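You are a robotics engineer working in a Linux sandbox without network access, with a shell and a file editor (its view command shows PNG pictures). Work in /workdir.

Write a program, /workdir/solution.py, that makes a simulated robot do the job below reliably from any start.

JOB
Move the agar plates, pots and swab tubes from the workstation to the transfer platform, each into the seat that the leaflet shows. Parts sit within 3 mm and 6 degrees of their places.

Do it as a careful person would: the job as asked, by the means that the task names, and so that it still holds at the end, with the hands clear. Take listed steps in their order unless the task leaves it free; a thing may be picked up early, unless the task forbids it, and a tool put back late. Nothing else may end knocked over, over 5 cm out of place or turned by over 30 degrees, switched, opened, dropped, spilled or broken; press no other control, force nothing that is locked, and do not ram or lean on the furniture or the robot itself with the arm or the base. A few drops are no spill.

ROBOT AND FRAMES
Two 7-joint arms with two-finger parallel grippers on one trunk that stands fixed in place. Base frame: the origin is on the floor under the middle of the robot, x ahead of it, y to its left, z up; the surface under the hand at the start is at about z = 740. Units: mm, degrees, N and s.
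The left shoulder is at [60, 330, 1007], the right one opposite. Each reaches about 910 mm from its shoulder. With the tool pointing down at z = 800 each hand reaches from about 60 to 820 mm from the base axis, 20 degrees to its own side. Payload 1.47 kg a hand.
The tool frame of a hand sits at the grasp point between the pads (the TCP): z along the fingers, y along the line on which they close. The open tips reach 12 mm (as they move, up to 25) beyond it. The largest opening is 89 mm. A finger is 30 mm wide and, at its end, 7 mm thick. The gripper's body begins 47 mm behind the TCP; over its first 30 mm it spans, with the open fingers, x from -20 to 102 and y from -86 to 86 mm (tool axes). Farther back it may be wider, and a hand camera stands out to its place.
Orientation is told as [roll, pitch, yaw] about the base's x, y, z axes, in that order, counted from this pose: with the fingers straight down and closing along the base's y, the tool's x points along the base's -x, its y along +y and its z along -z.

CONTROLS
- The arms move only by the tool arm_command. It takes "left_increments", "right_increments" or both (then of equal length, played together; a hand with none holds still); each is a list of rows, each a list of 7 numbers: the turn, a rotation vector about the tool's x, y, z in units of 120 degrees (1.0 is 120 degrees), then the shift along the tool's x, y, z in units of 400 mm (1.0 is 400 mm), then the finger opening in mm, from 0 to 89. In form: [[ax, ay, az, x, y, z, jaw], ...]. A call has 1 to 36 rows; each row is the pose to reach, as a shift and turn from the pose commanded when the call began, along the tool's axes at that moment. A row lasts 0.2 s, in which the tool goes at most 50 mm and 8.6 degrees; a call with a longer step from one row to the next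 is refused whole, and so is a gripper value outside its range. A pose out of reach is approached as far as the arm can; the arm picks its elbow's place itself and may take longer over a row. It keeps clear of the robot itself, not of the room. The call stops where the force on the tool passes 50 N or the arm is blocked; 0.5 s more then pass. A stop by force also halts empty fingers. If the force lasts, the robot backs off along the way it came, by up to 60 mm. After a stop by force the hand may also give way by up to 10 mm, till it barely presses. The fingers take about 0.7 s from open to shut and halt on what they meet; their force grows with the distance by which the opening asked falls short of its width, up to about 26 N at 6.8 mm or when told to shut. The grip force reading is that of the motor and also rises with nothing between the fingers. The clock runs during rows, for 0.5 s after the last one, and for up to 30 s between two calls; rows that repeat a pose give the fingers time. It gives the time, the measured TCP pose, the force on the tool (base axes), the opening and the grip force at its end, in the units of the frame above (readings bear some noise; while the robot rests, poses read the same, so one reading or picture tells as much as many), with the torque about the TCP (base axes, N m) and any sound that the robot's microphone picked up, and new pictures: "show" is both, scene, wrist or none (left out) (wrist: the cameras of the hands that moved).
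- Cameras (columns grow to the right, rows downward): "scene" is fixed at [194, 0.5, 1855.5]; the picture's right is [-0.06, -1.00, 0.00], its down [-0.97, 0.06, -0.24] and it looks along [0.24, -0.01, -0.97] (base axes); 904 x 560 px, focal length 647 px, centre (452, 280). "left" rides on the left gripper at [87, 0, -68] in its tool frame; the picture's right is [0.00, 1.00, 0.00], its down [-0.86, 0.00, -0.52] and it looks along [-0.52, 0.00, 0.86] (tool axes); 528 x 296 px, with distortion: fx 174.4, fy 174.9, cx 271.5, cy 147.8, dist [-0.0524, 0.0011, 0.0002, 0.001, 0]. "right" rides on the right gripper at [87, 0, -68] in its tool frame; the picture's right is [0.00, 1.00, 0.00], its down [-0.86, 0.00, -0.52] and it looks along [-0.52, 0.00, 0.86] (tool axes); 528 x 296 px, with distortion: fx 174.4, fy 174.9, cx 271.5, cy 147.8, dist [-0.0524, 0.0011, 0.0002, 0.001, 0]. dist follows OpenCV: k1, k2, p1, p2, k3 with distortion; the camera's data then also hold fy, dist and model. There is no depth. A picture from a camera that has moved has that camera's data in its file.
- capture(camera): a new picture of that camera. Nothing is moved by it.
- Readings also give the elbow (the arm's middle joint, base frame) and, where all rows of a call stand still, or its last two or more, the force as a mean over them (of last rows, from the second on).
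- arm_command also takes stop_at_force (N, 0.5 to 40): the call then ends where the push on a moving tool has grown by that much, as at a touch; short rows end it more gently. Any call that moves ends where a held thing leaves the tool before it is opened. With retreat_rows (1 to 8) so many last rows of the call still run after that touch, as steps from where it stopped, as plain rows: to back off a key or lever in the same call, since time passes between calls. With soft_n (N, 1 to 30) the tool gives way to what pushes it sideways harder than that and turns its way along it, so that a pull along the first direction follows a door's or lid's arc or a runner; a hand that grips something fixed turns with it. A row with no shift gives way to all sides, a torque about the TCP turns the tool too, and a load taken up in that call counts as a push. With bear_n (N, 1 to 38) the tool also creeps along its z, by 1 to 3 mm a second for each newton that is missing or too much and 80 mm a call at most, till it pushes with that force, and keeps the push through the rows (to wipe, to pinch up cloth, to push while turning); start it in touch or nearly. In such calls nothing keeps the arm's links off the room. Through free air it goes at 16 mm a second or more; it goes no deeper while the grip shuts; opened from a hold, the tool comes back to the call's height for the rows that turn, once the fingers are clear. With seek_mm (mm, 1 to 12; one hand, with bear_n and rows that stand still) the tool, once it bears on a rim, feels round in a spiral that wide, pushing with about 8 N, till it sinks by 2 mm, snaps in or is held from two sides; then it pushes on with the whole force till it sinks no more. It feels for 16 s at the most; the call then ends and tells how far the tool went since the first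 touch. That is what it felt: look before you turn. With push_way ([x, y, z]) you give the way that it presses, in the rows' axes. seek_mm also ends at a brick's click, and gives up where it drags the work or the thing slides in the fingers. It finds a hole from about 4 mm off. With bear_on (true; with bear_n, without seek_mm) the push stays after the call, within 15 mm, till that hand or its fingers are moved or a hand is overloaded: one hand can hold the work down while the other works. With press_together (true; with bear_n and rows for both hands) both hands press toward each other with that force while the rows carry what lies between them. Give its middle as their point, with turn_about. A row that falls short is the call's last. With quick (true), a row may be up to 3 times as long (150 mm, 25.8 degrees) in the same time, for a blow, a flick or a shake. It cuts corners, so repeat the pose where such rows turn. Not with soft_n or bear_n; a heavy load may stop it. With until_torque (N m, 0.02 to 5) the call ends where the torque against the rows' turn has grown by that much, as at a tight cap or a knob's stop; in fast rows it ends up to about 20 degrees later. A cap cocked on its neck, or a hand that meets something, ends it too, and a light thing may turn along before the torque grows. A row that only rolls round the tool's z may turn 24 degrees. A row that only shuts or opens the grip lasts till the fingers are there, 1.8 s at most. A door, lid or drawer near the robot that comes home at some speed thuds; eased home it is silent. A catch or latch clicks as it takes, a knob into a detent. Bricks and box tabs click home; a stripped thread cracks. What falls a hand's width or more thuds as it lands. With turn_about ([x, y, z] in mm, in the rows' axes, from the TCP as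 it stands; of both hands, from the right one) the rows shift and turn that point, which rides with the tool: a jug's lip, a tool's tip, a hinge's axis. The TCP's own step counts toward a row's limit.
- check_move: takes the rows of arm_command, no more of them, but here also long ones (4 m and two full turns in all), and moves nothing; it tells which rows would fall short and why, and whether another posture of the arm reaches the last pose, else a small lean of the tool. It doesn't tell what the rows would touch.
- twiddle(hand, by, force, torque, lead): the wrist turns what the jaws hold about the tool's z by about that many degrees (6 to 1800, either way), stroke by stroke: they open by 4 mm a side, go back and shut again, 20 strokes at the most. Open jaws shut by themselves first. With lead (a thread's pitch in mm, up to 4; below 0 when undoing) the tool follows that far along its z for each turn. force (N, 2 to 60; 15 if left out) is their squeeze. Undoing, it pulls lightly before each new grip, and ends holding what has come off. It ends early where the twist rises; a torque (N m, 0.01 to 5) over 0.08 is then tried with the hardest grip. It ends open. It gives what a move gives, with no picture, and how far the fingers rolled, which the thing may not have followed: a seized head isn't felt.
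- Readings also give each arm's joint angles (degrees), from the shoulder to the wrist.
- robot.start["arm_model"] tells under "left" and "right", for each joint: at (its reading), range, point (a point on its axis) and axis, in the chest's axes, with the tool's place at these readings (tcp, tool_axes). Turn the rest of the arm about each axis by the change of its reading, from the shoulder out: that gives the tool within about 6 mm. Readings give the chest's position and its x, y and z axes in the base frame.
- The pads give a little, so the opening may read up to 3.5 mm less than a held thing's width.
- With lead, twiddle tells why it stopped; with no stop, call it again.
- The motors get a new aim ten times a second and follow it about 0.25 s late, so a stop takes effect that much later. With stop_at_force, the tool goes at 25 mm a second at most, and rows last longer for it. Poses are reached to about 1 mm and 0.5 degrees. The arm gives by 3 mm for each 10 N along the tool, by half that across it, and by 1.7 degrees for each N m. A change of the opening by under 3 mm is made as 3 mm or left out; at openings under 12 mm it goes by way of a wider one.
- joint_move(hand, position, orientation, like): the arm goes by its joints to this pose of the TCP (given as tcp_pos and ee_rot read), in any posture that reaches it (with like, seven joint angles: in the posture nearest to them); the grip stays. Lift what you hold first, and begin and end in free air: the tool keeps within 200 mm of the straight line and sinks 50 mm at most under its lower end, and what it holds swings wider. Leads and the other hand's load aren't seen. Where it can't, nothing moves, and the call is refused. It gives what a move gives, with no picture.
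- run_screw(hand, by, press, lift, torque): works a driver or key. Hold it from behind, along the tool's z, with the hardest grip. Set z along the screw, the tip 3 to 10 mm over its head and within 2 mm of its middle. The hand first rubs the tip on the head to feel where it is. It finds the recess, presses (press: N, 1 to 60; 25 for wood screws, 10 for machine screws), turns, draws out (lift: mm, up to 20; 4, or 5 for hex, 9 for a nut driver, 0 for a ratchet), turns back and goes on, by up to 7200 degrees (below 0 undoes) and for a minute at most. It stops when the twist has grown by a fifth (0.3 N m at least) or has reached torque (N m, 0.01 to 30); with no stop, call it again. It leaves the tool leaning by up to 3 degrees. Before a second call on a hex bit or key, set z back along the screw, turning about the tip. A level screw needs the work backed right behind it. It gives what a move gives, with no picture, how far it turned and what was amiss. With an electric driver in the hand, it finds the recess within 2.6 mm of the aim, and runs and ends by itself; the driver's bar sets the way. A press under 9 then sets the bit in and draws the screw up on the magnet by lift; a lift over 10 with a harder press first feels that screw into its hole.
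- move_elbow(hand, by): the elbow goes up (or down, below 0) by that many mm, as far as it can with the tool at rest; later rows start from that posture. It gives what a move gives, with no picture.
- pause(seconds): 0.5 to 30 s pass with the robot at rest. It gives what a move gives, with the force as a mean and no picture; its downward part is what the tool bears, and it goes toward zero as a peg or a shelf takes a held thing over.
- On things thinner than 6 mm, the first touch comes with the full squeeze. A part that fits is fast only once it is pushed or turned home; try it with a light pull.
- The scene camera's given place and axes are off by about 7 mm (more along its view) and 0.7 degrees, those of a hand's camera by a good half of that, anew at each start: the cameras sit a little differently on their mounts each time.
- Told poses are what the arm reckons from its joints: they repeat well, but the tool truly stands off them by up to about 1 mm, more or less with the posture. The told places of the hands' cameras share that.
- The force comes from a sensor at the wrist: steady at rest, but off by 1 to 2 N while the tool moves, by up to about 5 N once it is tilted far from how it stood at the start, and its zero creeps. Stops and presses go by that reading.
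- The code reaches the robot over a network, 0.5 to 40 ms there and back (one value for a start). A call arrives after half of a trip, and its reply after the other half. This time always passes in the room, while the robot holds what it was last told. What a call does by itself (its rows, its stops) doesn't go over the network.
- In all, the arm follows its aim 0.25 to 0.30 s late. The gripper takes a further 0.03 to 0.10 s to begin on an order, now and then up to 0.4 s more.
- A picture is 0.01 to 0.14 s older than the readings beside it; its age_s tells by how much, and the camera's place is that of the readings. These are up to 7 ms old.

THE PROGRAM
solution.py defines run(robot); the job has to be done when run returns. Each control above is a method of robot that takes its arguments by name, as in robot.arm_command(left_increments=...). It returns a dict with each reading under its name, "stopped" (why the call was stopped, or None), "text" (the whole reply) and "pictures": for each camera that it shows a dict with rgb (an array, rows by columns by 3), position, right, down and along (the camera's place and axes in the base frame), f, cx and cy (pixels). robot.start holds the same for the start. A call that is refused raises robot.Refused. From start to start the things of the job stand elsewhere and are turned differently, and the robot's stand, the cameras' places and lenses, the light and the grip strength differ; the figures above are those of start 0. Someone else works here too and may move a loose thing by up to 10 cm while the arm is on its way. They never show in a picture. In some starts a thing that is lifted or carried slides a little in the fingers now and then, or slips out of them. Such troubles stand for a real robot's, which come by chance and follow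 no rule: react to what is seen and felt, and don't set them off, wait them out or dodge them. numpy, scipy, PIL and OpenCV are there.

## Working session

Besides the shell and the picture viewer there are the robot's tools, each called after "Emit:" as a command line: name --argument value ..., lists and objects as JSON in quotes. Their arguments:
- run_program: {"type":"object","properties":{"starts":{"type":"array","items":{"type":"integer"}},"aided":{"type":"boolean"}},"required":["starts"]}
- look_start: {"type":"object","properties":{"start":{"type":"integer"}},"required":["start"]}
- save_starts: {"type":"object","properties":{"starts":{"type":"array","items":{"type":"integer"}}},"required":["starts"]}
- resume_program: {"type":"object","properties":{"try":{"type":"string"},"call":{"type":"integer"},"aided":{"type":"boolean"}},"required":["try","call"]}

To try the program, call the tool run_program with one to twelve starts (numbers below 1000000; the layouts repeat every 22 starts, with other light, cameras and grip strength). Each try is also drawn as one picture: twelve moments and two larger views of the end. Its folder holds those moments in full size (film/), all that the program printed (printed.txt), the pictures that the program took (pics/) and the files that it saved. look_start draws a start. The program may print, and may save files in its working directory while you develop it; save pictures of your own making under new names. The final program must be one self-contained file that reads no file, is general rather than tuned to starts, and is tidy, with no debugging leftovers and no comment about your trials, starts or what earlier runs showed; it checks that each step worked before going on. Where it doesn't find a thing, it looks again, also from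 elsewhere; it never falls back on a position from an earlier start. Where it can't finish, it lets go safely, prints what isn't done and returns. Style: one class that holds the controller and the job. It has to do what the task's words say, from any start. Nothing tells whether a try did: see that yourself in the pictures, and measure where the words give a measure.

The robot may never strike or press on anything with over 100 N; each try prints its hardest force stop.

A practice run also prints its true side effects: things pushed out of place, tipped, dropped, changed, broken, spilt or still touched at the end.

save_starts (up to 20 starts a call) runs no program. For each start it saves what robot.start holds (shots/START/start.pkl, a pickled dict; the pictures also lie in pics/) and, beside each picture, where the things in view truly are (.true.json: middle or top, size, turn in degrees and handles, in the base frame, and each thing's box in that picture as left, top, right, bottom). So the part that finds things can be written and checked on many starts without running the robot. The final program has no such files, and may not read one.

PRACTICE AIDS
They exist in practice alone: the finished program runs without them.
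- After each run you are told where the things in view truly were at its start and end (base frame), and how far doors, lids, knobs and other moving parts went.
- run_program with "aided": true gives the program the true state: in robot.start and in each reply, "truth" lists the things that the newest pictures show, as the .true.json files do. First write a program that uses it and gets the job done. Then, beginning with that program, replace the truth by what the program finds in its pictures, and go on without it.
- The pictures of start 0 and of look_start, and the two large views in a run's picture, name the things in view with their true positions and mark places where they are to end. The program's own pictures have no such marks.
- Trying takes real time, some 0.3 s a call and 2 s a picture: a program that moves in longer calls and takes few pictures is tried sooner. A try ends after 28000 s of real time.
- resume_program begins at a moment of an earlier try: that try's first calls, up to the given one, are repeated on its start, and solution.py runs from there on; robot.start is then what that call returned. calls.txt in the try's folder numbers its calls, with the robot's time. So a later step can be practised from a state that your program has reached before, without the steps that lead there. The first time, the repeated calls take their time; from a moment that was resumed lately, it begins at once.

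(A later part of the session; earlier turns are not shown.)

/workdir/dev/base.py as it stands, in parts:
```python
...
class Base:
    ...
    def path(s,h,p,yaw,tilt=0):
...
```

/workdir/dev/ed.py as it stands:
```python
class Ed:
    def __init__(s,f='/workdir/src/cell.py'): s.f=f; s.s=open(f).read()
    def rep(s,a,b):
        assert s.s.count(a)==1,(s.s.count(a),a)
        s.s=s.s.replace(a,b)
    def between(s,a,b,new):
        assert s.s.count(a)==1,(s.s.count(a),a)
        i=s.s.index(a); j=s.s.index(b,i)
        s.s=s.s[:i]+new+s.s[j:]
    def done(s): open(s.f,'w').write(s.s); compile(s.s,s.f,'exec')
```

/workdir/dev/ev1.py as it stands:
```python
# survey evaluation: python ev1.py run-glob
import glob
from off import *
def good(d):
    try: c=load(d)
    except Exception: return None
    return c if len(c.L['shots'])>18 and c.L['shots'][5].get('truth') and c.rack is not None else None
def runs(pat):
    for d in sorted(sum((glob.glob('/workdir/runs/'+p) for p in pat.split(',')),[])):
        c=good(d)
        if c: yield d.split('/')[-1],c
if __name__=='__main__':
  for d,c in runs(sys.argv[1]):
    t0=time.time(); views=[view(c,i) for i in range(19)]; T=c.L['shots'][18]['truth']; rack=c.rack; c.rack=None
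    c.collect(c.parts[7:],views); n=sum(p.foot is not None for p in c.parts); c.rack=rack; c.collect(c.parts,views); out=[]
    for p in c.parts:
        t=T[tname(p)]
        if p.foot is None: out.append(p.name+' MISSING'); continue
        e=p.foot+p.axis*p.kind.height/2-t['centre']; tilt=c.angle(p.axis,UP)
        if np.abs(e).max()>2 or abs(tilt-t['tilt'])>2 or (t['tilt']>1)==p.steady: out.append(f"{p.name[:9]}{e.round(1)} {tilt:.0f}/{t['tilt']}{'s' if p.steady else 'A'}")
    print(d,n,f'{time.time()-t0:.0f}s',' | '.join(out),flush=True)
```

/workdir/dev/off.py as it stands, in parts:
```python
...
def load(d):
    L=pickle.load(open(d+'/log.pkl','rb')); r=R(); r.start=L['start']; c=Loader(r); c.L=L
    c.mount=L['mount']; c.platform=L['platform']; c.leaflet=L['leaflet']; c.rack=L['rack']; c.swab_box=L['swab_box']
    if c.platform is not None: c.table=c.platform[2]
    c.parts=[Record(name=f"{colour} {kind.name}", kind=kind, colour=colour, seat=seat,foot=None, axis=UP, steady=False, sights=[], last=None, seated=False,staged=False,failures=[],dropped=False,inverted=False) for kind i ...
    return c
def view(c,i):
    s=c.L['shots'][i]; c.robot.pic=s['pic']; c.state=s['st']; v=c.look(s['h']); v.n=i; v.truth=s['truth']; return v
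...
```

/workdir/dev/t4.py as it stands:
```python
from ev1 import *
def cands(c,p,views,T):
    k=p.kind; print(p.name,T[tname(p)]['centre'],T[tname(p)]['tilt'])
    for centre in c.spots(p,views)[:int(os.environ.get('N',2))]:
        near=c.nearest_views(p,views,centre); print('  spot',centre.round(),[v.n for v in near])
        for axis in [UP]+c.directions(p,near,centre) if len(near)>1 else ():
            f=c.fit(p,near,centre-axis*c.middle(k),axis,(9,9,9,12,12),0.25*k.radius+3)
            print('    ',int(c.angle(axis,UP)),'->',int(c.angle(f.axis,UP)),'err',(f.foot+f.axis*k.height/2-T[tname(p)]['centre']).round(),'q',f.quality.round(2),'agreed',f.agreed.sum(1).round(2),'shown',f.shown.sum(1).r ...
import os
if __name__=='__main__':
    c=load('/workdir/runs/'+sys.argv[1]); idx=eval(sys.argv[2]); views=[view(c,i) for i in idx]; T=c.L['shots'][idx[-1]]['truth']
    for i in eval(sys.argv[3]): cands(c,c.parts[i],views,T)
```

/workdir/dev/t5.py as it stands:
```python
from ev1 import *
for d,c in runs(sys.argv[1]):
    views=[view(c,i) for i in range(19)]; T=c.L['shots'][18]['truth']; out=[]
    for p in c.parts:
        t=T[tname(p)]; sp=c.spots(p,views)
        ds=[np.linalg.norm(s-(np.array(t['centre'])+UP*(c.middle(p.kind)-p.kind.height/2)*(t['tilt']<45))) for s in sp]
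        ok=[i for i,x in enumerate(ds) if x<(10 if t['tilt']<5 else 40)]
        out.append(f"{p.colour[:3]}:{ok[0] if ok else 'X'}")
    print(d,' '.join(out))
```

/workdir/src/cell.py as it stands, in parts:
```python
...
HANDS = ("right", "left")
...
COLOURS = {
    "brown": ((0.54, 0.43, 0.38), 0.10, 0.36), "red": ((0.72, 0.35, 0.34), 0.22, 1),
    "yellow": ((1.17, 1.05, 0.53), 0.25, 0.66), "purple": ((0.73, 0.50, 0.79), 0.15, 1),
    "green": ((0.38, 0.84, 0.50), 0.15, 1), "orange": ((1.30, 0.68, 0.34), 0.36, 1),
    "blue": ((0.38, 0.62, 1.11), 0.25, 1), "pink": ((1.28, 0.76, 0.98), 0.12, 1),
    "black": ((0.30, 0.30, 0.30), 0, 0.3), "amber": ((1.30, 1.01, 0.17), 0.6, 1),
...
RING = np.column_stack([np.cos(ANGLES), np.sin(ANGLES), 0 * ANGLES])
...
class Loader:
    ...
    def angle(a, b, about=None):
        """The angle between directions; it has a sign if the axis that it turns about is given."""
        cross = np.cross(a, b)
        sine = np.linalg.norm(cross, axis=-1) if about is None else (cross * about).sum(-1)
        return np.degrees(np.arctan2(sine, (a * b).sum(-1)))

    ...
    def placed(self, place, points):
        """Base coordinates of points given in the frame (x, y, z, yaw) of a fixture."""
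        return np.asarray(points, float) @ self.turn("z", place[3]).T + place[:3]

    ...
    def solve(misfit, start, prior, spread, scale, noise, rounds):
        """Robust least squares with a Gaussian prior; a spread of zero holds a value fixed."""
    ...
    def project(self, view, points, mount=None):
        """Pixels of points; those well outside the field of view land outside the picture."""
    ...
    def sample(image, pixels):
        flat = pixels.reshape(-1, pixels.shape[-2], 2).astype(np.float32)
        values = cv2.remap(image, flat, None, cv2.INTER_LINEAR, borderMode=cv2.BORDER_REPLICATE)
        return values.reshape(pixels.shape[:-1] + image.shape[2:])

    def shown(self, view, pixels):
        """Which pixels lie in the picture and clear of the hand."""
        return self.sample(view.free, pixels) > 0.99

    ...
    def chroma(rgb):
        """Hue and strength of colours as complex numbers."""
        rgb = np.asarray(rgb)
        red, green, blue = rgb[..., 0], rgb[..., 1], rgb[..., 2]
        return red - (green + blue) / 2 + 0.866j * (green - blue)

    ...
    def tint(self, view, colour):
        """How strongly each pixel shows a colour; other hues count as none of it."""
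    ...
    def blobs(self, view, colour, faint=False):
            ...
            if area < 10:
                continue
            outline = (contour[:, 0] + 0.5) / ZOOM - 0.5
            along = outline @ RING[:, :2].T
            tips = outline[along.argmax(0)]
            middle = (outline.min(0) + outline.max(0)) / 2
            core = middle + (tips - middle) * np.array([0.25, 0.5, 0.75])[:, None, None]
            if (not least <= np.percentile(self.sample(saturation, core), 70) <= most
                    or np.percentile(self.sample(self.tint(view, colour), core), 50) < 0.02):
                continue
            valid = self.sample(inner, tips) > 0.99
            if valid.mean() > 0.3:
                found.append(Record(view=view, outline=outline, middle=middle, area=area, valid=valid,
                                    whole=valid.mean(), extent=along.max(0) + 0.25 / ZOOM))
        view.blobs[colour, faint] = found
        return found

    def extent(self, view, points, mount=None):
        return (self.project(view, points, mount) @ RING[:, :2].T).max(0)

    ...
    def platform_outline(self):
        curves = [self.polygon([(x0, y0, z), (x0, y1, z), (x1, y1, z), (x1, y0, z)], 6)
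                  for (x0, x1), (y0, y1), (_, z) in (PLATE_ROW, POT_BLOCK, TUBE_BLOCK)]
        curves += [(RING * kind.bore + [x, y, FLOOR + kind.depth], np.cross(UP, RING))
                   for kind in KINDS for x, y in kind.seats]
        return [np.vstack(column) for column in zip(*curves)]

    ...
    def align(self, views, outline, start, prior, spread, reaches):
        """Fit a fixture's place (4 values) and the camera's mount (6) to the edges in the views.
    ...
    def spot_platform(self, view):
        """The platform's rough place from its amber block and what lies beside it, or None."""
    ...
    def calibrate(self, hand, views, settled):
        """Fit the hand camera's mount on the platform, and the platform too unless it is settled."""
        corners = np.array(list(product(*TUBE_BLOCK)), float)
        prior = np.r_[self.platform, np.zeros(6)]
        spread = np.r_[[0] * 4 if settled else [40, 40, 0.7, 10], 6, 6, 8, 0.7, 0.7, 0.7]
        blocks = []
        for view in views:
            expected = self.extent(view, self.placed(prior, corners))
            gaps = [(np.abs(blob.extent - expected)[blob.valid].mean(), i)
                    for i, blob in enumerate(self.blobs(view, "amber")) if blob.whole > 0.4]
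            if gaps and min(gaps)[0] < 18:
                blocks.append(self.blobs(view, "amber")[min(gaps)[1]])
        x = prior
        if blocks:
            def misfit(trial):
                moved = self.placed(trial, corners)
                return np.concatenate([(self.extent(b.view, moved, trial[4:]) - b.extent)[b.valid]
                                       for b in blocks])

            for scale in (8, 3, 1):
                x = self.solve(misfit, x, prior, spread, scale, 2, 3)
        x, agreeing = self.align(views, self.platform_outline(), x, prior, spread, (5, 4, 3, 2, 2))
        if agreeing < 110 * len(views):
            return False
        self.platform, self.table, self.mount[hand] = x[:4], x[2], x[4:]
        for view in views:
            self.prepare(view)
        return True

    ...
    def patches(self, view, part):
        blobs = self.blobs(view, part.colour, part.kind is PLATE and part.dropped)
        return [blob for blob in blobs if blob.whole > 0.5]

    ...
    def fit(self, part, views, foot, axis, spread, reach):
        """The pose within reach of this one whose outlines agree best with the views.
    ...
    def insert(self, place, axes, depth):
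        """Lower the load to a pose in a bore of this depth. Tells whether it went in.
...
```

View /workdir/v/m.png

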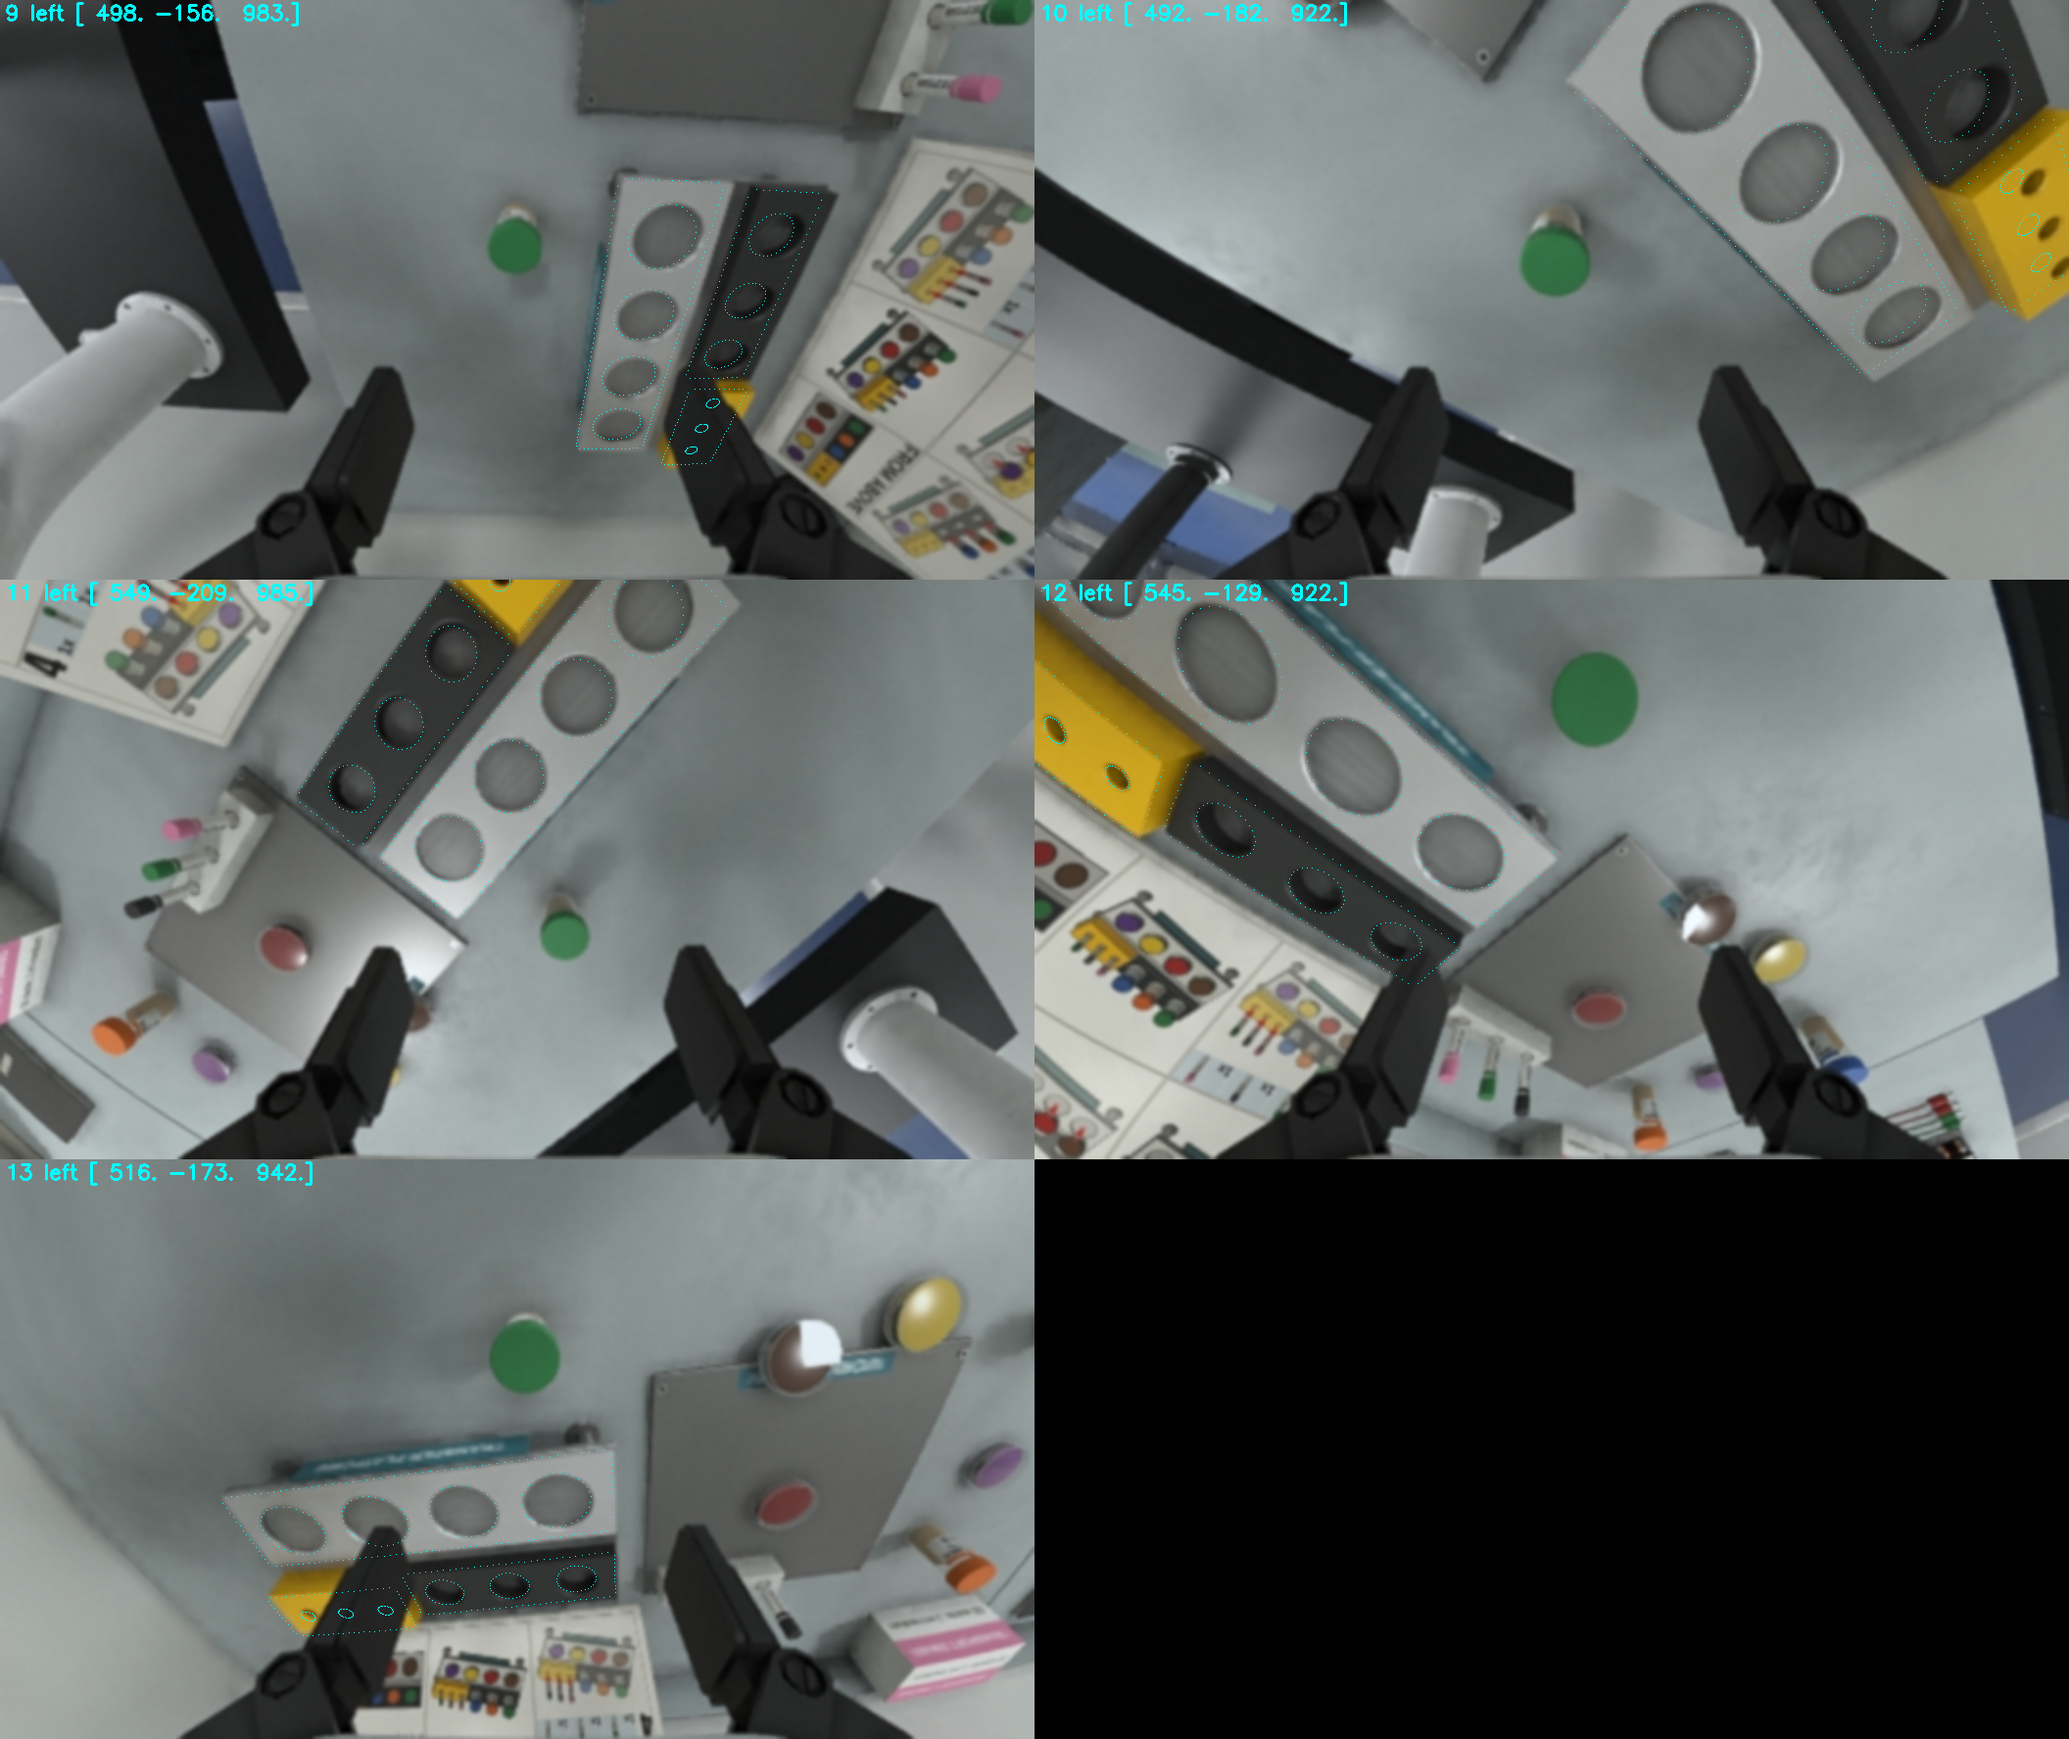

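```bash
cd /workdir/dev; cat > t9.py <<'EOF'
from ev1 import *
import glob
for d in sorted(sum((glob.glob('/workdir/runs/'+p) for p in sys.argv[1].split(',')),[])):
    try: c=load(d)
    except Exception: continue
    sh=c.L['shots']; idx=[i for i,s in enumerate(sh[:20]) if s['h']=='left'][:5]
    old=c.mount['left'].copy(); c.mount['left']=np.zeros(6); views=[view(c,i) for i in idx]
    prior=np.r_[c.platform,np.zeros(6)]; spread=np.r_[[0]*4,6,6,8,.7,.7,.7]; out=[]
    pts=c.placed(c.platform,c.platform_outline()[0]); shown=sum(c.shown(v,c.project(v,pts)).sum() for v in views)
    for reaches in ((5,4,3,2,2),(9,7,5,4,3,2,2),(14,10,7,5,4,3,2,2)):
        x,n=c.align(views,c.platform_outline(),prior,prior,spread,reaches); out.append(f'{n/shown:.2f}')
    x0,n=c.align(views,c.platform_outline(),np.r_[c.platform,old],prior,spread,(2,))
    print(d.split('/')[-1],idx[0],shown//5,'old %.2f'%(n/shown),out,x[4:].round(1),old.round(1))
EOF
python t9.py '019*,012*,017*,018*'
```

```text
012_start1 9 482 old 0.71 ['0.71', '0.71', '0.71'] [ 2.3  1.2 -3.   0.1  0.1 -0.2] [ 2.4  1.2 -3.   0.1  0.1 -0.2]
012_start2 9 500 old 0.82 ['0.82', '0.82', '0.82'] [-0.8 -0.2 -1.  -0.  -0.1  0. ] [-0.8 -0.2 -1.  -0.  -0.1  0. ]
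012_start4 9 484 old 0.73 ['0.72', '0.72', '0.72'] [-1.9  2.7 -6.6 -0.  -0.3 -0.2] [-1.9  2.7 -6.6 -0.  -0.3 -0.2]
012_start6 9 297 old 0.81 ['0.82', '0.81', '0.81'] [ 0.6 -1.8  0.8  0.   0.1  0. ] [ 0.6 -1.8  0.8 -0.   0.1  0. ]
017_start1 9 481 old 0.76 ['0.75', '0.75', '0.75'] [ 2.4  1.1 -2.8  0.1  0.1 -0.3] [ 2.4  1.1 -2.8  0.1  0.1 -0.3]
017_start2 9 498 old 0.74 ['0.74', '0.74', '0.74'] [-1.3  0.2 -1.3  0.   0.1  0.1] [-1.2  0.2 -1.2  0.1  0.1  0.1]
019_start44 9 479 old 0.71 ['0.71', '0.71', '0.71'] [ 3.5  3.9 -7.2 -0.1  0.3  0.3] [ 3.5  3.9 -7.2 -0.   0.3  0.3]
019_start47 9 401 old 0.38 ['0.74', '0.73', '0.73'] [ 0.1  0.2  3.9  0.3 -0.1  0.1] [-2.8  1.6 -1.3  0.6  1.   0.3]
019_start49 9 483 old 0.74 ['0.74', '0.74', '0.74'] [ 1.   1.8  4.5  0.  -0.1 -0.4] [ 0.9  1.9  4.5  0.  -0.  -0.4]
019_start51 9 488 old 0.75 ['0.75', '0.76', '0.75'] [-2.1 -2.  -2.3  0.5 -0.2 -0.4] [-2.1 -2.  -2.3  0.5 -0.2 -0.4]
019_start52 9 500 old 0.73 ['0.73', '0.73', '0.73'] [ 2.5 -1.4 -8.2  0.3 -0.1 -0.5] [ 2.5 -1.5 -8.2  0.3 -0.1 -0.5]
019_start53 9 487 old 0.77 ['0.78', '0.78', '0.78'] [-0.1  0.9 -2.8 -0.2 -0.   0.3] [-0.1  0.9 -2.8 -0.2 -0.   0.3]
019_start54 9 456 old 0.87 ['0.87', '0.87', '0.87'] [ 2.5  3.3 -4.5 -0.1 -0.3 -0.2] [ 2.5  3.3 -4.5 -0.1 -0.3 -0.2]
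019_start55 9 404 old 0.41 ['0.85', '0.85', '0.85'] [-0.3 -2.7 -1.7  0.1 -0.4  0.3] [-4.9  0.3 -6.8  0.6  0.9  0.8]
019_start56 9 482 old 0.80 ['0.80', '0.81', '0.80'] [ 0.7  1.8 -7.1  0.3 -0.1  0.2] [ 0.7  1.9 -7.2  0.3 -0.1  0.2]
019_start57 9 490 old 0.75 ['0.75', '0.75', '0.75'] [ 0.4  2.6  2.9 -0.   0.1 -0. ] [ 0.4  2.6  3.  -0.   0.1 -0. ]
```

```bash
cd /workdir/dev; cat > t9.py <<'EOF'
from ev1 import *
import glob
rng=np.random.default_rng(0)
for d in sorted(sum((glob.glob('/workdir/runs/'+p) for p in sys.argv[1].split(',')),[])):
    try: c=load(d)
    except Exception: continue
    sh=c.L['shots']; true=c.platform.copy()
    old=c.mount['right'].copy(); c.mount['right']=np.zeros(6); c.table=740.
    for k in range(4):
        rough=c.spot_platform(view(c,k))
        if rough is not None: break
    views=[view(c,i) for i in range(k+1,k+6)]
    spread=np.r_[40,40,.7,10,6,6,8,.7,.7,.7]; out=[]
    pts=c.placed(true,c.platform_outline()[0]); shown=sum(c.shown(v,c.project(v,pts)).sum() for v in views)
    for off in ([0,0,0,0],[0,0,0,4],[0,0,0,-4],[8,8,0,0],[-8,8,0,0],[0,-12,0,0]):
        prior=np.r_[rough+off,np.zeros(6)]
        x,n=c.align(views,c.platform_outline(),prior,prior,spread,(14,10,7,5,4,3,2,2)); out.append(f'{n/shown:.2f}')
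    print(d.split('/')[-1],k,(rough-true).round(1),out)
EOF
time python t9.py '019*,012*,017*,018*'
```

```text
012_start1 0 [-17.   -3.5   0.7   5.9] ['0.58', '0.16', '0.40', '0.89', '0.16', '0.29']
012_start2 0 [-3.1  1.8  0.7 -0.1] ['0.91', '0.91', '0.91', '0.91', '0.91', '0.91']
012_start4 0 [-4.6  0.6  0.3 -0.2] ['0.86', '0.86', '0.86', '0.86', '0.86', '0.86']
012_start6 0 [ 2.2  2.3  0.4 -0.1] ['0.89', '0.89', '0.89', '0.89', '0.89', '0.89']
017_start1 0 [-16.9  -3.3   0.6   5.7] ['0.62', '0.15', '0.65', '0.88', '0.16', '0.31']
017_start2 0 [-2.6  1.5  0.5 -0.1] ['0.92', '0.91', '0.91', '0.92', '0.91', '0.91']
019_start44 0 [-1.3 -3.5  0.1 -0.2] ['0.88', '0.88', '0.88', '0.89', '0.88', '0.88']
019_start47 0 [-13.6 -18.7   0.4   6. ] ['0.35', '0.26', '0.34', '0.84', '0.25', '0.14']
019_start49 0 [-13.5 -10.    0.2   5.7] ['0.89', '0.86', '0.89', '0.89', '0.31', '0.30']
019_start51 0 [-3.9 -1.6  0.4 -0.2] ['0.90', '0.90', '0.90', '0.90', '0.90', '0.90']
019_start52 0 [ 3.2 -6.1  0.4 -0.2] ['0.91', '0.91', '0.91', '0.91', '0.91', '0.91']
019_start53 0 [-3.1 -6.   0.5 -0.1] ['0.90', '0.90', '0.90', '0.90', '0.90', '0.90']
019_start54 0 [-9.3 -4.7  0.2  5.8] ['0.89', '0.87', '0.88', '0.89', '0.24', '0.88']
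019_start55 0 [-17.3  -6.6   0.4   6. ] ['0.57', '0.16', '0.31', '0.87', '0.15', '0.24']
019_start56 0 [-6.2  3.8  0.2 -0.2] ['0.91', '0.91', '0.91', '0.91', '0.50', '0.91']
019_start57 0 [ 3.4 -0.1  0.4  0. ] ['0.93', '0.93', '0.92', '0.93', '0.93', '0.93']
real	0m51.734s
user	0m44.331s
sys	0m7.565s
```

```bash
cd /workdir/dev; cat > /tmp/e.py <<'EOF'
import sys; sys.path.insert(0,'/workdir/dev')
from ed import Ed
e=Ed()
e.between('''        x = prior
        if blocks:''','''        self.platform, self.table, self.mount[hand] = x[:4], x[2], x[4:]''','''        starts = [prior]
        if blocks:
            def misfit(trial):
                moved = self.placed(trial, corners)
                return np.concatenate([(self.extent(b.view, moved, trial[4:]) - b.extent)[b.valid]
                                       for b in blocks])

            for scale in (8, 3, 1):
                starts[1:] = [self.solve(misfit, starts[-1], prior, spread, scale, 2, 3)]
        outline = self.platform_outline()
        x, agreeing = max((self.align(views, outline, start, prior, spread, (9, 6, 4, 3, 2, 2))
                           for start in starts), key=lambda fit: fit[1])
        shown = sum(self.shown(view, self.project(view, self.placed(x, outline[0]))).sum()
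                    for view in views)
        if agreeing < max(0.6 * shown, 400):
            return False
''')
e.rep('''                    or np.percentile(self.sample(self.tint(view, colour), core), 50) < 0.02):''','''                    or np.median(self.sample(self.tint(view, colour), core))
                    < (0.08 if colour == "black" else 0.02)):''')
e.done()
EOF
python /tmp/e.py; cat > t9.py <<'EOF'
from ev1 import *
import glob,pickle
for d in sorted(sum((glob.glob('/workdir/runs/'+p) for p in sys.argv[1].split(',')),[])):
    try: c=load(d)
    except Exception: continue
    sh=c.L['shots']; true=c.platform.copy(); old={h:m.copy() for h,m in c.mount.items()}
    c.mount={h:np.zeros(6) for h in HANDS}; c.table=740.
    for k in range(4):
        c.platform=c.spot_platform(view(c,k))
        if c.platform is not None: break
    a=c.calibrate('right',[view(c,i) for i in range(k+1,k+6)],False)
    b=c.calibrate('left',[view(c,i) for i in [i for i,s in enumerate(sh[:20]) if s['h']=='left'][:5]],True)
    print(d.split('/')[-1],a,b,(c.platform-true).round(1),[np.abs(c.mount[h]-old[h]).max().round(2) for h in HANDS])
    if a and b and np.abs(c.mount['left']-old['left']).max()>1:
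        c.L['mount']=c.mount; pickle.dump(c.L,open(d+'/log.pkl','wb')); print('  rewritten')
EOF
time python t9.py '019*,012*,017*,018*' | sed 's/np.float64//g'
```

```text
012_start1 True True [-0. -0. -0. -0.] [(0.01), (0.01)]
012_start2 True True [ 0.  0. -0. -0.] [(0.03), (0.03)]
012_start4 True True [ 0. -0. -0.  0.] [(0.03), (0.02)]
012_start6 True True [ 0. -0. -0.  0.] [(0.02), (0.02)]
017_start1 True True [ 0. -0. -0.  0.] [(0.02), (0.03)]
017_start2 True True [-0.  0.  0.  0.] [(0.03), (0.02)]
019_start44 True True [ 0. -0. -0. -0.] [(0.04), (0.02)]
019_start47 True True [ 0.  0.  0. -0.] [(0.04), (5.26)]
  rewritten
019_start49 True True [-0.  0. -0.  0.] [(0.02), (0.1)]
019_start51 True True [-0. -0. -0. -0.] [(0.03), (0.02)]
019_start52 True True [ 0. -0.  0.  0.] [(0.02), (0.04)]
019_start53 True True [-0. -0. -0.  0.] [(0.02), (0.04)]
019_start54 True True [ 0.  0.  0. -0.] [(0.01), (0.01)]
019_start55 True True [ 0. -0. -0.  0.] [(0.01), (5.15)]
  rewritten
019_start56 True True [-0.  0.  0. -0.] [(0.05), (0.02)]
019_start57 True True [-0.  0. -0.  0.] [(0.02), (0.03)]
real	0m26.249s
user	0m25.555s
sys	0m1.103s
```

```bash
cd /workdir/dev; python t5.py '019_start5[25],019_start47'; python t6.py 019_start52 "range(19)" 5 | grep -v False | sed 's/np.float64//g' | cut -c1-200
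```

```text
019_start47 pur:0 yel:0 red:0 bro:0 blu:0 ora:0 gre:1 gre:0 bla:0 pin:0
019_start52 pur:0 yel:0 red:0 bro:0 blu:0 ora:X gre:0 gre:1 bla:0 pin:0
019_start55 pur:0 yel:0 red:0 bro:0 blu:0 ora:0 gre:0 gre:0 bla:0 pin:0
[647.  186.  809.2] 0
0 shown True size 14.5 nblobs 4 [((3.3), (1.27))]
1 shown True size 15.1 nblobs 3 [((4.5), (0.8))]
5 shown True size 9.3 nblobs 4 [((4.1), (1.09))]
7 shown True size 13.1 nblobs 1 [((3.4), (0.02))]
8 shown True size 14.4 nblobs 1 [((4.3), (0.85))]
11 shown True size 11.9 nblobs 5 [((4.2), (0.81))]
12 shown True size 11.1 nblobs 7 [((4.0), (1.05))]
13 shown True size 13.6 nblobs 3 [((4.7), (0.87))]
14 shown True size 9.9 nblobs 0 []
16 shown True size 14.3 nblobs 4 [((3.3), (0.19))]
17 shown True size 12.1 nblobs 4 [((3.3), (0.14))]
18 shown True size 9.5 nblobs 6 [((2.9), (0.18))]
[array([644., 185., 797.]), array([647., 220., 764.]), array([ 840., -295.,  741.])]
```

View /workdir/v/m.png

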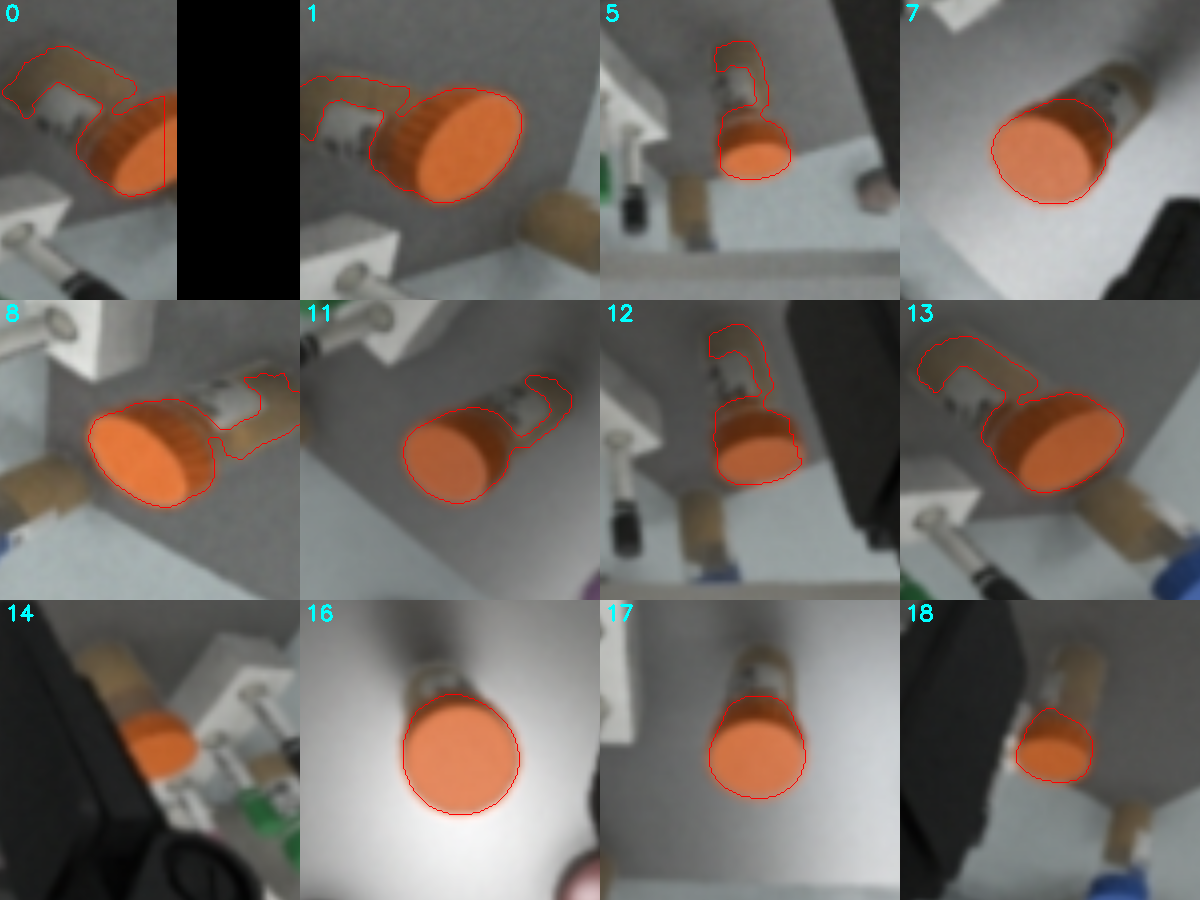

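```bash
cd /workdir/dev; cp ../src/cell.py /tmp/cell_a.py; cat > /tmp/e.py <<'EOF'
import sys; sys.path.insert(0,'/workdir/dev')
from ed import Ed
e=Ed()
e.between('''        rgb, least, most = COLOURS[colour]
        least *= 0.4''','''        score = cv2.GaussianBlur(score.astype''','''        rgb, least, most = COLOURS[colour]
        least *= 0.4 if faint else 1
        value, saturation, free = view.image.max(2), self.saturation(view.image), view.free.copy()
        if colour == "black":
            closed = cv2.morphologyEx(np.minimum(value, 0.7), cv2.MORPH_CLOSE, np.ones((41, 41)))
            score, floor = (closed - value) / (closed + 0.04) * free, 0.25
        else:
            score, floor = self.tint(view, colour), max(0.025, 0.35 * least)
            alike = np.abs(np.angle(self.chroma(view.image) / self.chroma(rgb))) < 0.5
            rival = (alike & (saturation > most)).astype(np.uint8)
            free[cv2.dilate(cv2.erode(rival, np.ones((2, 2))), np.ones((7, 7))) > 0] = 0
''')
e.rep('''            if (not least <= np.percentile(self.sample(saturation, core), 70) <= most
                    or np.median(self.sample(self.tint(view, colour), core))
                    < (0.08 if colour == "black" else 0.02)):''','''            if (not least <= np.percentile(self.sample(saturation, core), 70) <= most
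                    or colour == "black" and np.median(self.sample(value, core)) > 0.47):''')
e.done()
EOF
python /tmp/e.py; python t5.py '019*,012*,017*'; python t9.py '019*,012*' | sed 's/np.float64//g'
```

```text
012_start1 pur:0 yel:0 red:0 bro:0 blu:0 ora:0 gre:0 gre:1 bla:1 pin:0
012_start2 pur:0 yel:1 red:0 bro:0 blu:0 ora:0 gre:0 gre:0 bla:0 pin:0
012_start4 pur:0 yel:0 red:0 bro:0 blu:0 ora:0 gre:0 gre:0 bla:0 pin:0
012_start6 pur:0 yel:0 red:0 bro:0 blu:0 ora:0 gre:1 gre:0 bla:0 pin:0
017_start1 pur:0 yel:0 red:0 bro:0 blu:0 ora:0 gre:0 gre:0 bla:0 pin:0
017_start2 pur:0 yel:0 red:0 bro:0 blu:0 ora:0 gre:0 gre:1 bla:1 pin:0
019_start44 pur:0 yel:0 red:0 bro:0 blu:0 ora:0 gre:1 gre:1 bla:0 pin:0
019_start47 pur:0 yel:0 red:0 bro:0 blu:0 ora:0 gre:1 gre:0 bla:0 pin:0
019_start49 pur:0 yel:0 red:0 bro:0 blu:0 ora:0 gre:1 gre:0 bla:0 pin:0
019_start51 pur:0 yel:0 red:0 bro:0 blu:0 ora:0 gre:1 gre:0 bla:0 pin:0
019_start52 pur:0 yel:0 red:0 bro:0 blu:0 ora:0 gre:0 gre:0 bla:0 pin:0
019_start53 pur:0 yel:1 red:0 bro:0 blu:0 ora:0 gre:0 gre:0 bla:0 pin:0
019_start54 pur:0 yel:0 red:0 bro:0 blu:0 ora:0 gre:1 gre:0 bla:0 pin:0
019_start55 pur:0 yel:0 red:0 bro:0 blu:0 ora:0 gre:0 gre:0 bla:0 pin:0
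019_start56 pur:0 yel:0 red:0 bro:0 blu:0 ora:0 gre:0 gre:0 bla:0 pin:0
019_start57 pur:0 yel:0 red:0 bro:0 blu:0 ora:0 gre:1 gre:0 bla:0 pin:0
012_start1 True True [-0.  0. -0. -0.] [(0.01), (0.01)]
012_start2 True True [ 0. -0. -0.  0.] [(0.04), (0.03)]
012_start4 True True [-0. -0.  0.  0.] [(0.03), (0.04)]
012_start6 True True [ 0. -0. -0.  0.] [(0.03), (0.02)]
019_start44 True True [ 0. -0. -0.  0.] [(0.02), (0.02)]
019_start47 True True [ 0.  0.  0. -0.] [(0.01), (0.01)]
019_start49 True True [ 0.  0. -0.  0.] [(0.05), (0.06)]
019_start51 True True [ 0.  0. -0. -0.] [(0.04), (0.03)]
019_start52 True True [ 0.  0.  0. -0.] [(0.03), (0.03)]
019_start53 True True [-0.  0. -0. -0.] [(0.03), (0.01)]
019_start54 True True [ 0.  0.  0. -0.] [(0.02), (0.01)]
019_start55 True True [ 0. -0. -0. -0.] [(0.03), (0.02)]
019_start56 True True [-0. -0.  0.  0.] [(0.02), (0.06)]
019_start57 True True [-0. -0.  0.  0.] [(0.02), (0.01)]
```

```bash
cd /workdir/dev; (python ev1.py '019_start4*,019_start5[123],012*' > /tmp/a.txt 2>&1 &  python ev1.py '019_start5[4567],017*' > /tmp/b.txt 2>&1; wait); cat /tmp/a.txt /tmp/b.txt
```

```text
012_start1 3 23s brown aga[-0.7 -2.8 -0.7] 0/0s
012_start2 3 26s green pot[-1.  -0.7 -0.6] 86/86s
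012_start4 3 26s 
012_start6 3 29s orange po[ 4.6  2.  -0.7] 12/0A | green pot[-3.  -1.2  2.1] 2/0A
019_start44 3 26s brown aga[-2.5 -0.6 -0.1] 0/0s | blue pot[-1.9  1.   1.8] 1/0A | orange po[-2.7  0.7  0.4] 0/0s
019_start47 3 24s yellow ag[ 0.7  1.3 -2.3] 13/11A | blue pot[-2.  -1.1  1.1] 3/0A | green pot[-0.5 -0.6  0.2] 0/0A
019_start49 3 20s 
019_start51 3 20s 
019_start52 3 23s yellow ag[-3.8 -1.5 -0.4] 0/0s | red agar [-2.   0.5 -0.4] 0/0s | orange po[-2.5 -1.2  0.1] 0/0s
019_start53 3 19s yellow ag[ 0.5 -0.1 -2.1] 10/11A | orange po[-0.3  1.6 -0. ] 2/0A
017_start1 3 23s yellow ag[ 0.  -0.3 -2. ] 9/8A | red agar [-1.1 -0.7 -2.4] 7/10A | brown aga[-0.9 -2.8 -0.6] 0/0s
017_start2 3 26s green pot[-1.3 -0.3 -0.4] 86/86s
019_start54 3 24s orange po[-2.  -0.   0.3] 7/0A | green pot[-13.9 -19.1  15.2] 65/0A
019_start55 3 26s brown aga[ 0.1 -0.  -1.8] 16/13A
019_start56 3 24s purple ag[ 0.2  0.5 -3.1] 9/8A | blue pot[-1.  -0.   0.4] 3/0A
019_start57 3 26s pink swab[6.8 0.3 2. ] 12/0A
```

```bash
cd /workdir/dev; cat > /tmp/e.py <<'EOF'
import sys; sys.path.insert(0,'/workdir/dev')
from ed import Ed
e=Ed()
e.between('''    @staticmethod
    def marks(part, axis):''','''    def patches(self''','''    @staticmethod
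    def marks(part):
        """The coloured cylinders by which a part is recognised."""
        return [(part.colour, part.kind.mark)] + ([part.kind.filling] if part.kind.filling else [])

''')
e.rep('''        centre, marks = foot + axis * middle, self.marks(part, axis)
''','''        centre, marks = foot + axis * middle, self.marks(part)[:2 if spread[3] else 1]
''')
e.rep("self.marks(part, RING[0])","self.marks(part)")
e.done()
EOF
python /tmp/e.py; for a in "019_start54 [5,6]" "019_start57 [9]" "012_start6 [5,6]" "012_start2 [6]"; do set -- $a; N=2 python t4.py $1 "range(19)" "$2"; done
```

```text
orange pot [751.0, -161.0, 775.0] 0
  spot [ 753. -161.  803.] [4, 12, 11, 5, 1]
     0 -> 7 err [-2. -1.  0.] q [0.97 0.23] agreed [4.42 0.39] shown [4.6 1.7]
     85 -> 87 err [31.  8. 24.] q [0.92 0.22] agreed [4.05 0.92] shown [4.4 4.2]
     140 -> 152 err [15.  3. 55.] q [0.91 0.25] agreed [4.41 1.05] shown [4.8 4.3]
     160 -> 159 err [ 7. -7. 54.] q [0.93 0.17] agreed [4.32 0.74] shown [4.7 4.3]
green pot [606.0, 157.0, 781.0] 0
  spot [779.  51. 820.] [7, 17, 16, 4, 12]
     0 -> 11 err [ 173. -113.   11.] q [0.18 0.01] agreed [0.84 0.03] shown [4.7 3.3]
     75 -> 74 err [154. -84.  35.] q [0.38 0.  ] agreed [1.69 0.  ] shown [4.4 4.1]
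     105 -> 106 err [ 198. -114.   52.] q [0.35 0.  ] agreed [1.54 0.01] shown [4.4 3.9]
     95 -> 86 err [157. -84.  43.] q [0.36 0.  ] agreed [1.59 0.  ] shown [4.5 3.9]
  spot [606. 159. 808.] [16, 17, 13, 18, 8]
     0 -> 1 err [-1.  1.  1.] q [0.89 0.62] agreed [4.   3.02] shown [4.5 4.9]
     5 -> 1 err [-1.  1.  1.] q [0.89 0.62] agreed [3.98 3.04] shown [4.5 4.9]
     40 -> 51 err [-13. -17.  10.] q [0.68 0.3 ] agreed [3.08 1.22] shown [4.6 4.1]
     75 -> 65 err [-14. -19.  15.] q [0.78 0.28] agreed [3.52 1.13] shown [4.5 4. ]
pink swab tube [729.0, 55.0, 788.0] 0
  spot [728.  55. 822.] [7, 17, 16, 4, 12]
     0 -> 4 err [-0.  3.  1.] q [0.91 0.57] agreed [4.53 0.97] shown [5.  1.7]
     15 -> 12 err [7. 0. 2.] q [0.86 0.35] agreed [4.32 0.7 ] shown [5. 2.]
     40 -> 39 err [-0. 21. 10.] q [0.74 0.34] agreed [3.72 1.46] shown [5.  4.3]
     85 -> 85 err [29. -9. 32.] q [0.45 0.22] agreed [2.25 1.08] shown [5. 5.]
orange pot [876.0, -85.0, 775.0] 0
  spot [875. -86. 799.] [17, 16, 11, 12, 5]
     0 -> 2 err [ 0. -0. -0.] q [0.86 0.53] agreed [3.35 2.67] shown [3.9 5. ]
     5 -> 2 err [ 0. -0. -0.] q [0.84 0.53] agreed [3.29 2.64] shown [3.9 5. ]
     29 -> 25 err [-12.  -6.   0.] q [0.67 0.11] agreed [3.04 0.54] shown [4.5 5. ]
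     35 -> 31 err [-5. 14.  1.] q [0.73 0.18] agreed [3.07 0.9 ] shown [4.2 5. ]
green pot [923.0, -182.0, 775.0] 0
  spot [ 730. -149.  818.] [9, 1, 11, 12, 0]
     0 -> 15 err [-208.   35.   21.] q [0.26 0.01] agreed [1.13 0.04] shown [4.4 4.6]
     105 -> 101 err [-194.   61.   47.] q [0.26 0.04] agreed [1.19 0.12] shown [4.5 3.1]
     105 -> 95 err [-166.   18.   43.] q [0.45 0.06] agreed [1.86 0.23] shown [4.1 3.7]
     85 -> 87 err [-182.    6.   34.] q [0.4  0.01] agreed [1.81 0.06] shown [4.6 4. ]
  spot [ 917. -181.  801.] [1, 11, 0, 13, 18]
     0 -> 9 err [-1.  0.  1.] q [0.86 0.34] agreed [3.46 1.69] shown [4. 5.]
     14 -> 2 err [-3. -1.  2.] q [0.96 0.31] agreed [3.82 1.53] shown [4. 5.]
     45 -> 60 err [-24.   2.  11.] q [0.88 0.11] agreed [3.59 0.57] shown [4.1 5. ]
     19 -> 13 err [ 2. -1. -1.] q [0.92 0.28] agreed [3.8  1.38] shown [4.1 5. ]
green pot [440.0, 281.0, 759.0] 86
  spot [414. 282. 762.] [14, 18, 12, 7, 4]
     0 -> 9 err [-26.   6. -27.] q [0.52 0.  ] agreed [2.51 0.01] shown [4.8 5. ]
     85 -> 86 err [-1. -0. -2.] q [0.84 0.6 ] agreed [4.08 2.7 ] shown [4.8 4.5]
     99 -> 98 err [-1. -9.  3.] q [0.67 0.36] agreed [3.24 1.69] shown [4.9 4.7]
     80 -> 85 err [-4. 12. -2.] q [0.64 0.28] agreed [3.06 1.22] shown [4.8 4.4]
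  spot [728. 152. 821.] [16, 7, 15, 4, 12]
     0 -> 8 err [ 285. -128.   29.] q [0.25 0.04] agreed [1.25 0.13] shown [5.  3.7]
     95 -> 90 err [ 316. -136.   67.] q [0.35 0.14] agreed [1.77 0.68] shown [5. 5.]
     90 -> 89 err [ 262. -122.   63.] q [0.33 0.  ] agreed [1.65 0.  ] shown [5.  3.9]
     74 -> 77 err [ 310. -145.   53.] q [0.26 0.16] agreed [1.31 0.78] shown [5. 5.]
```

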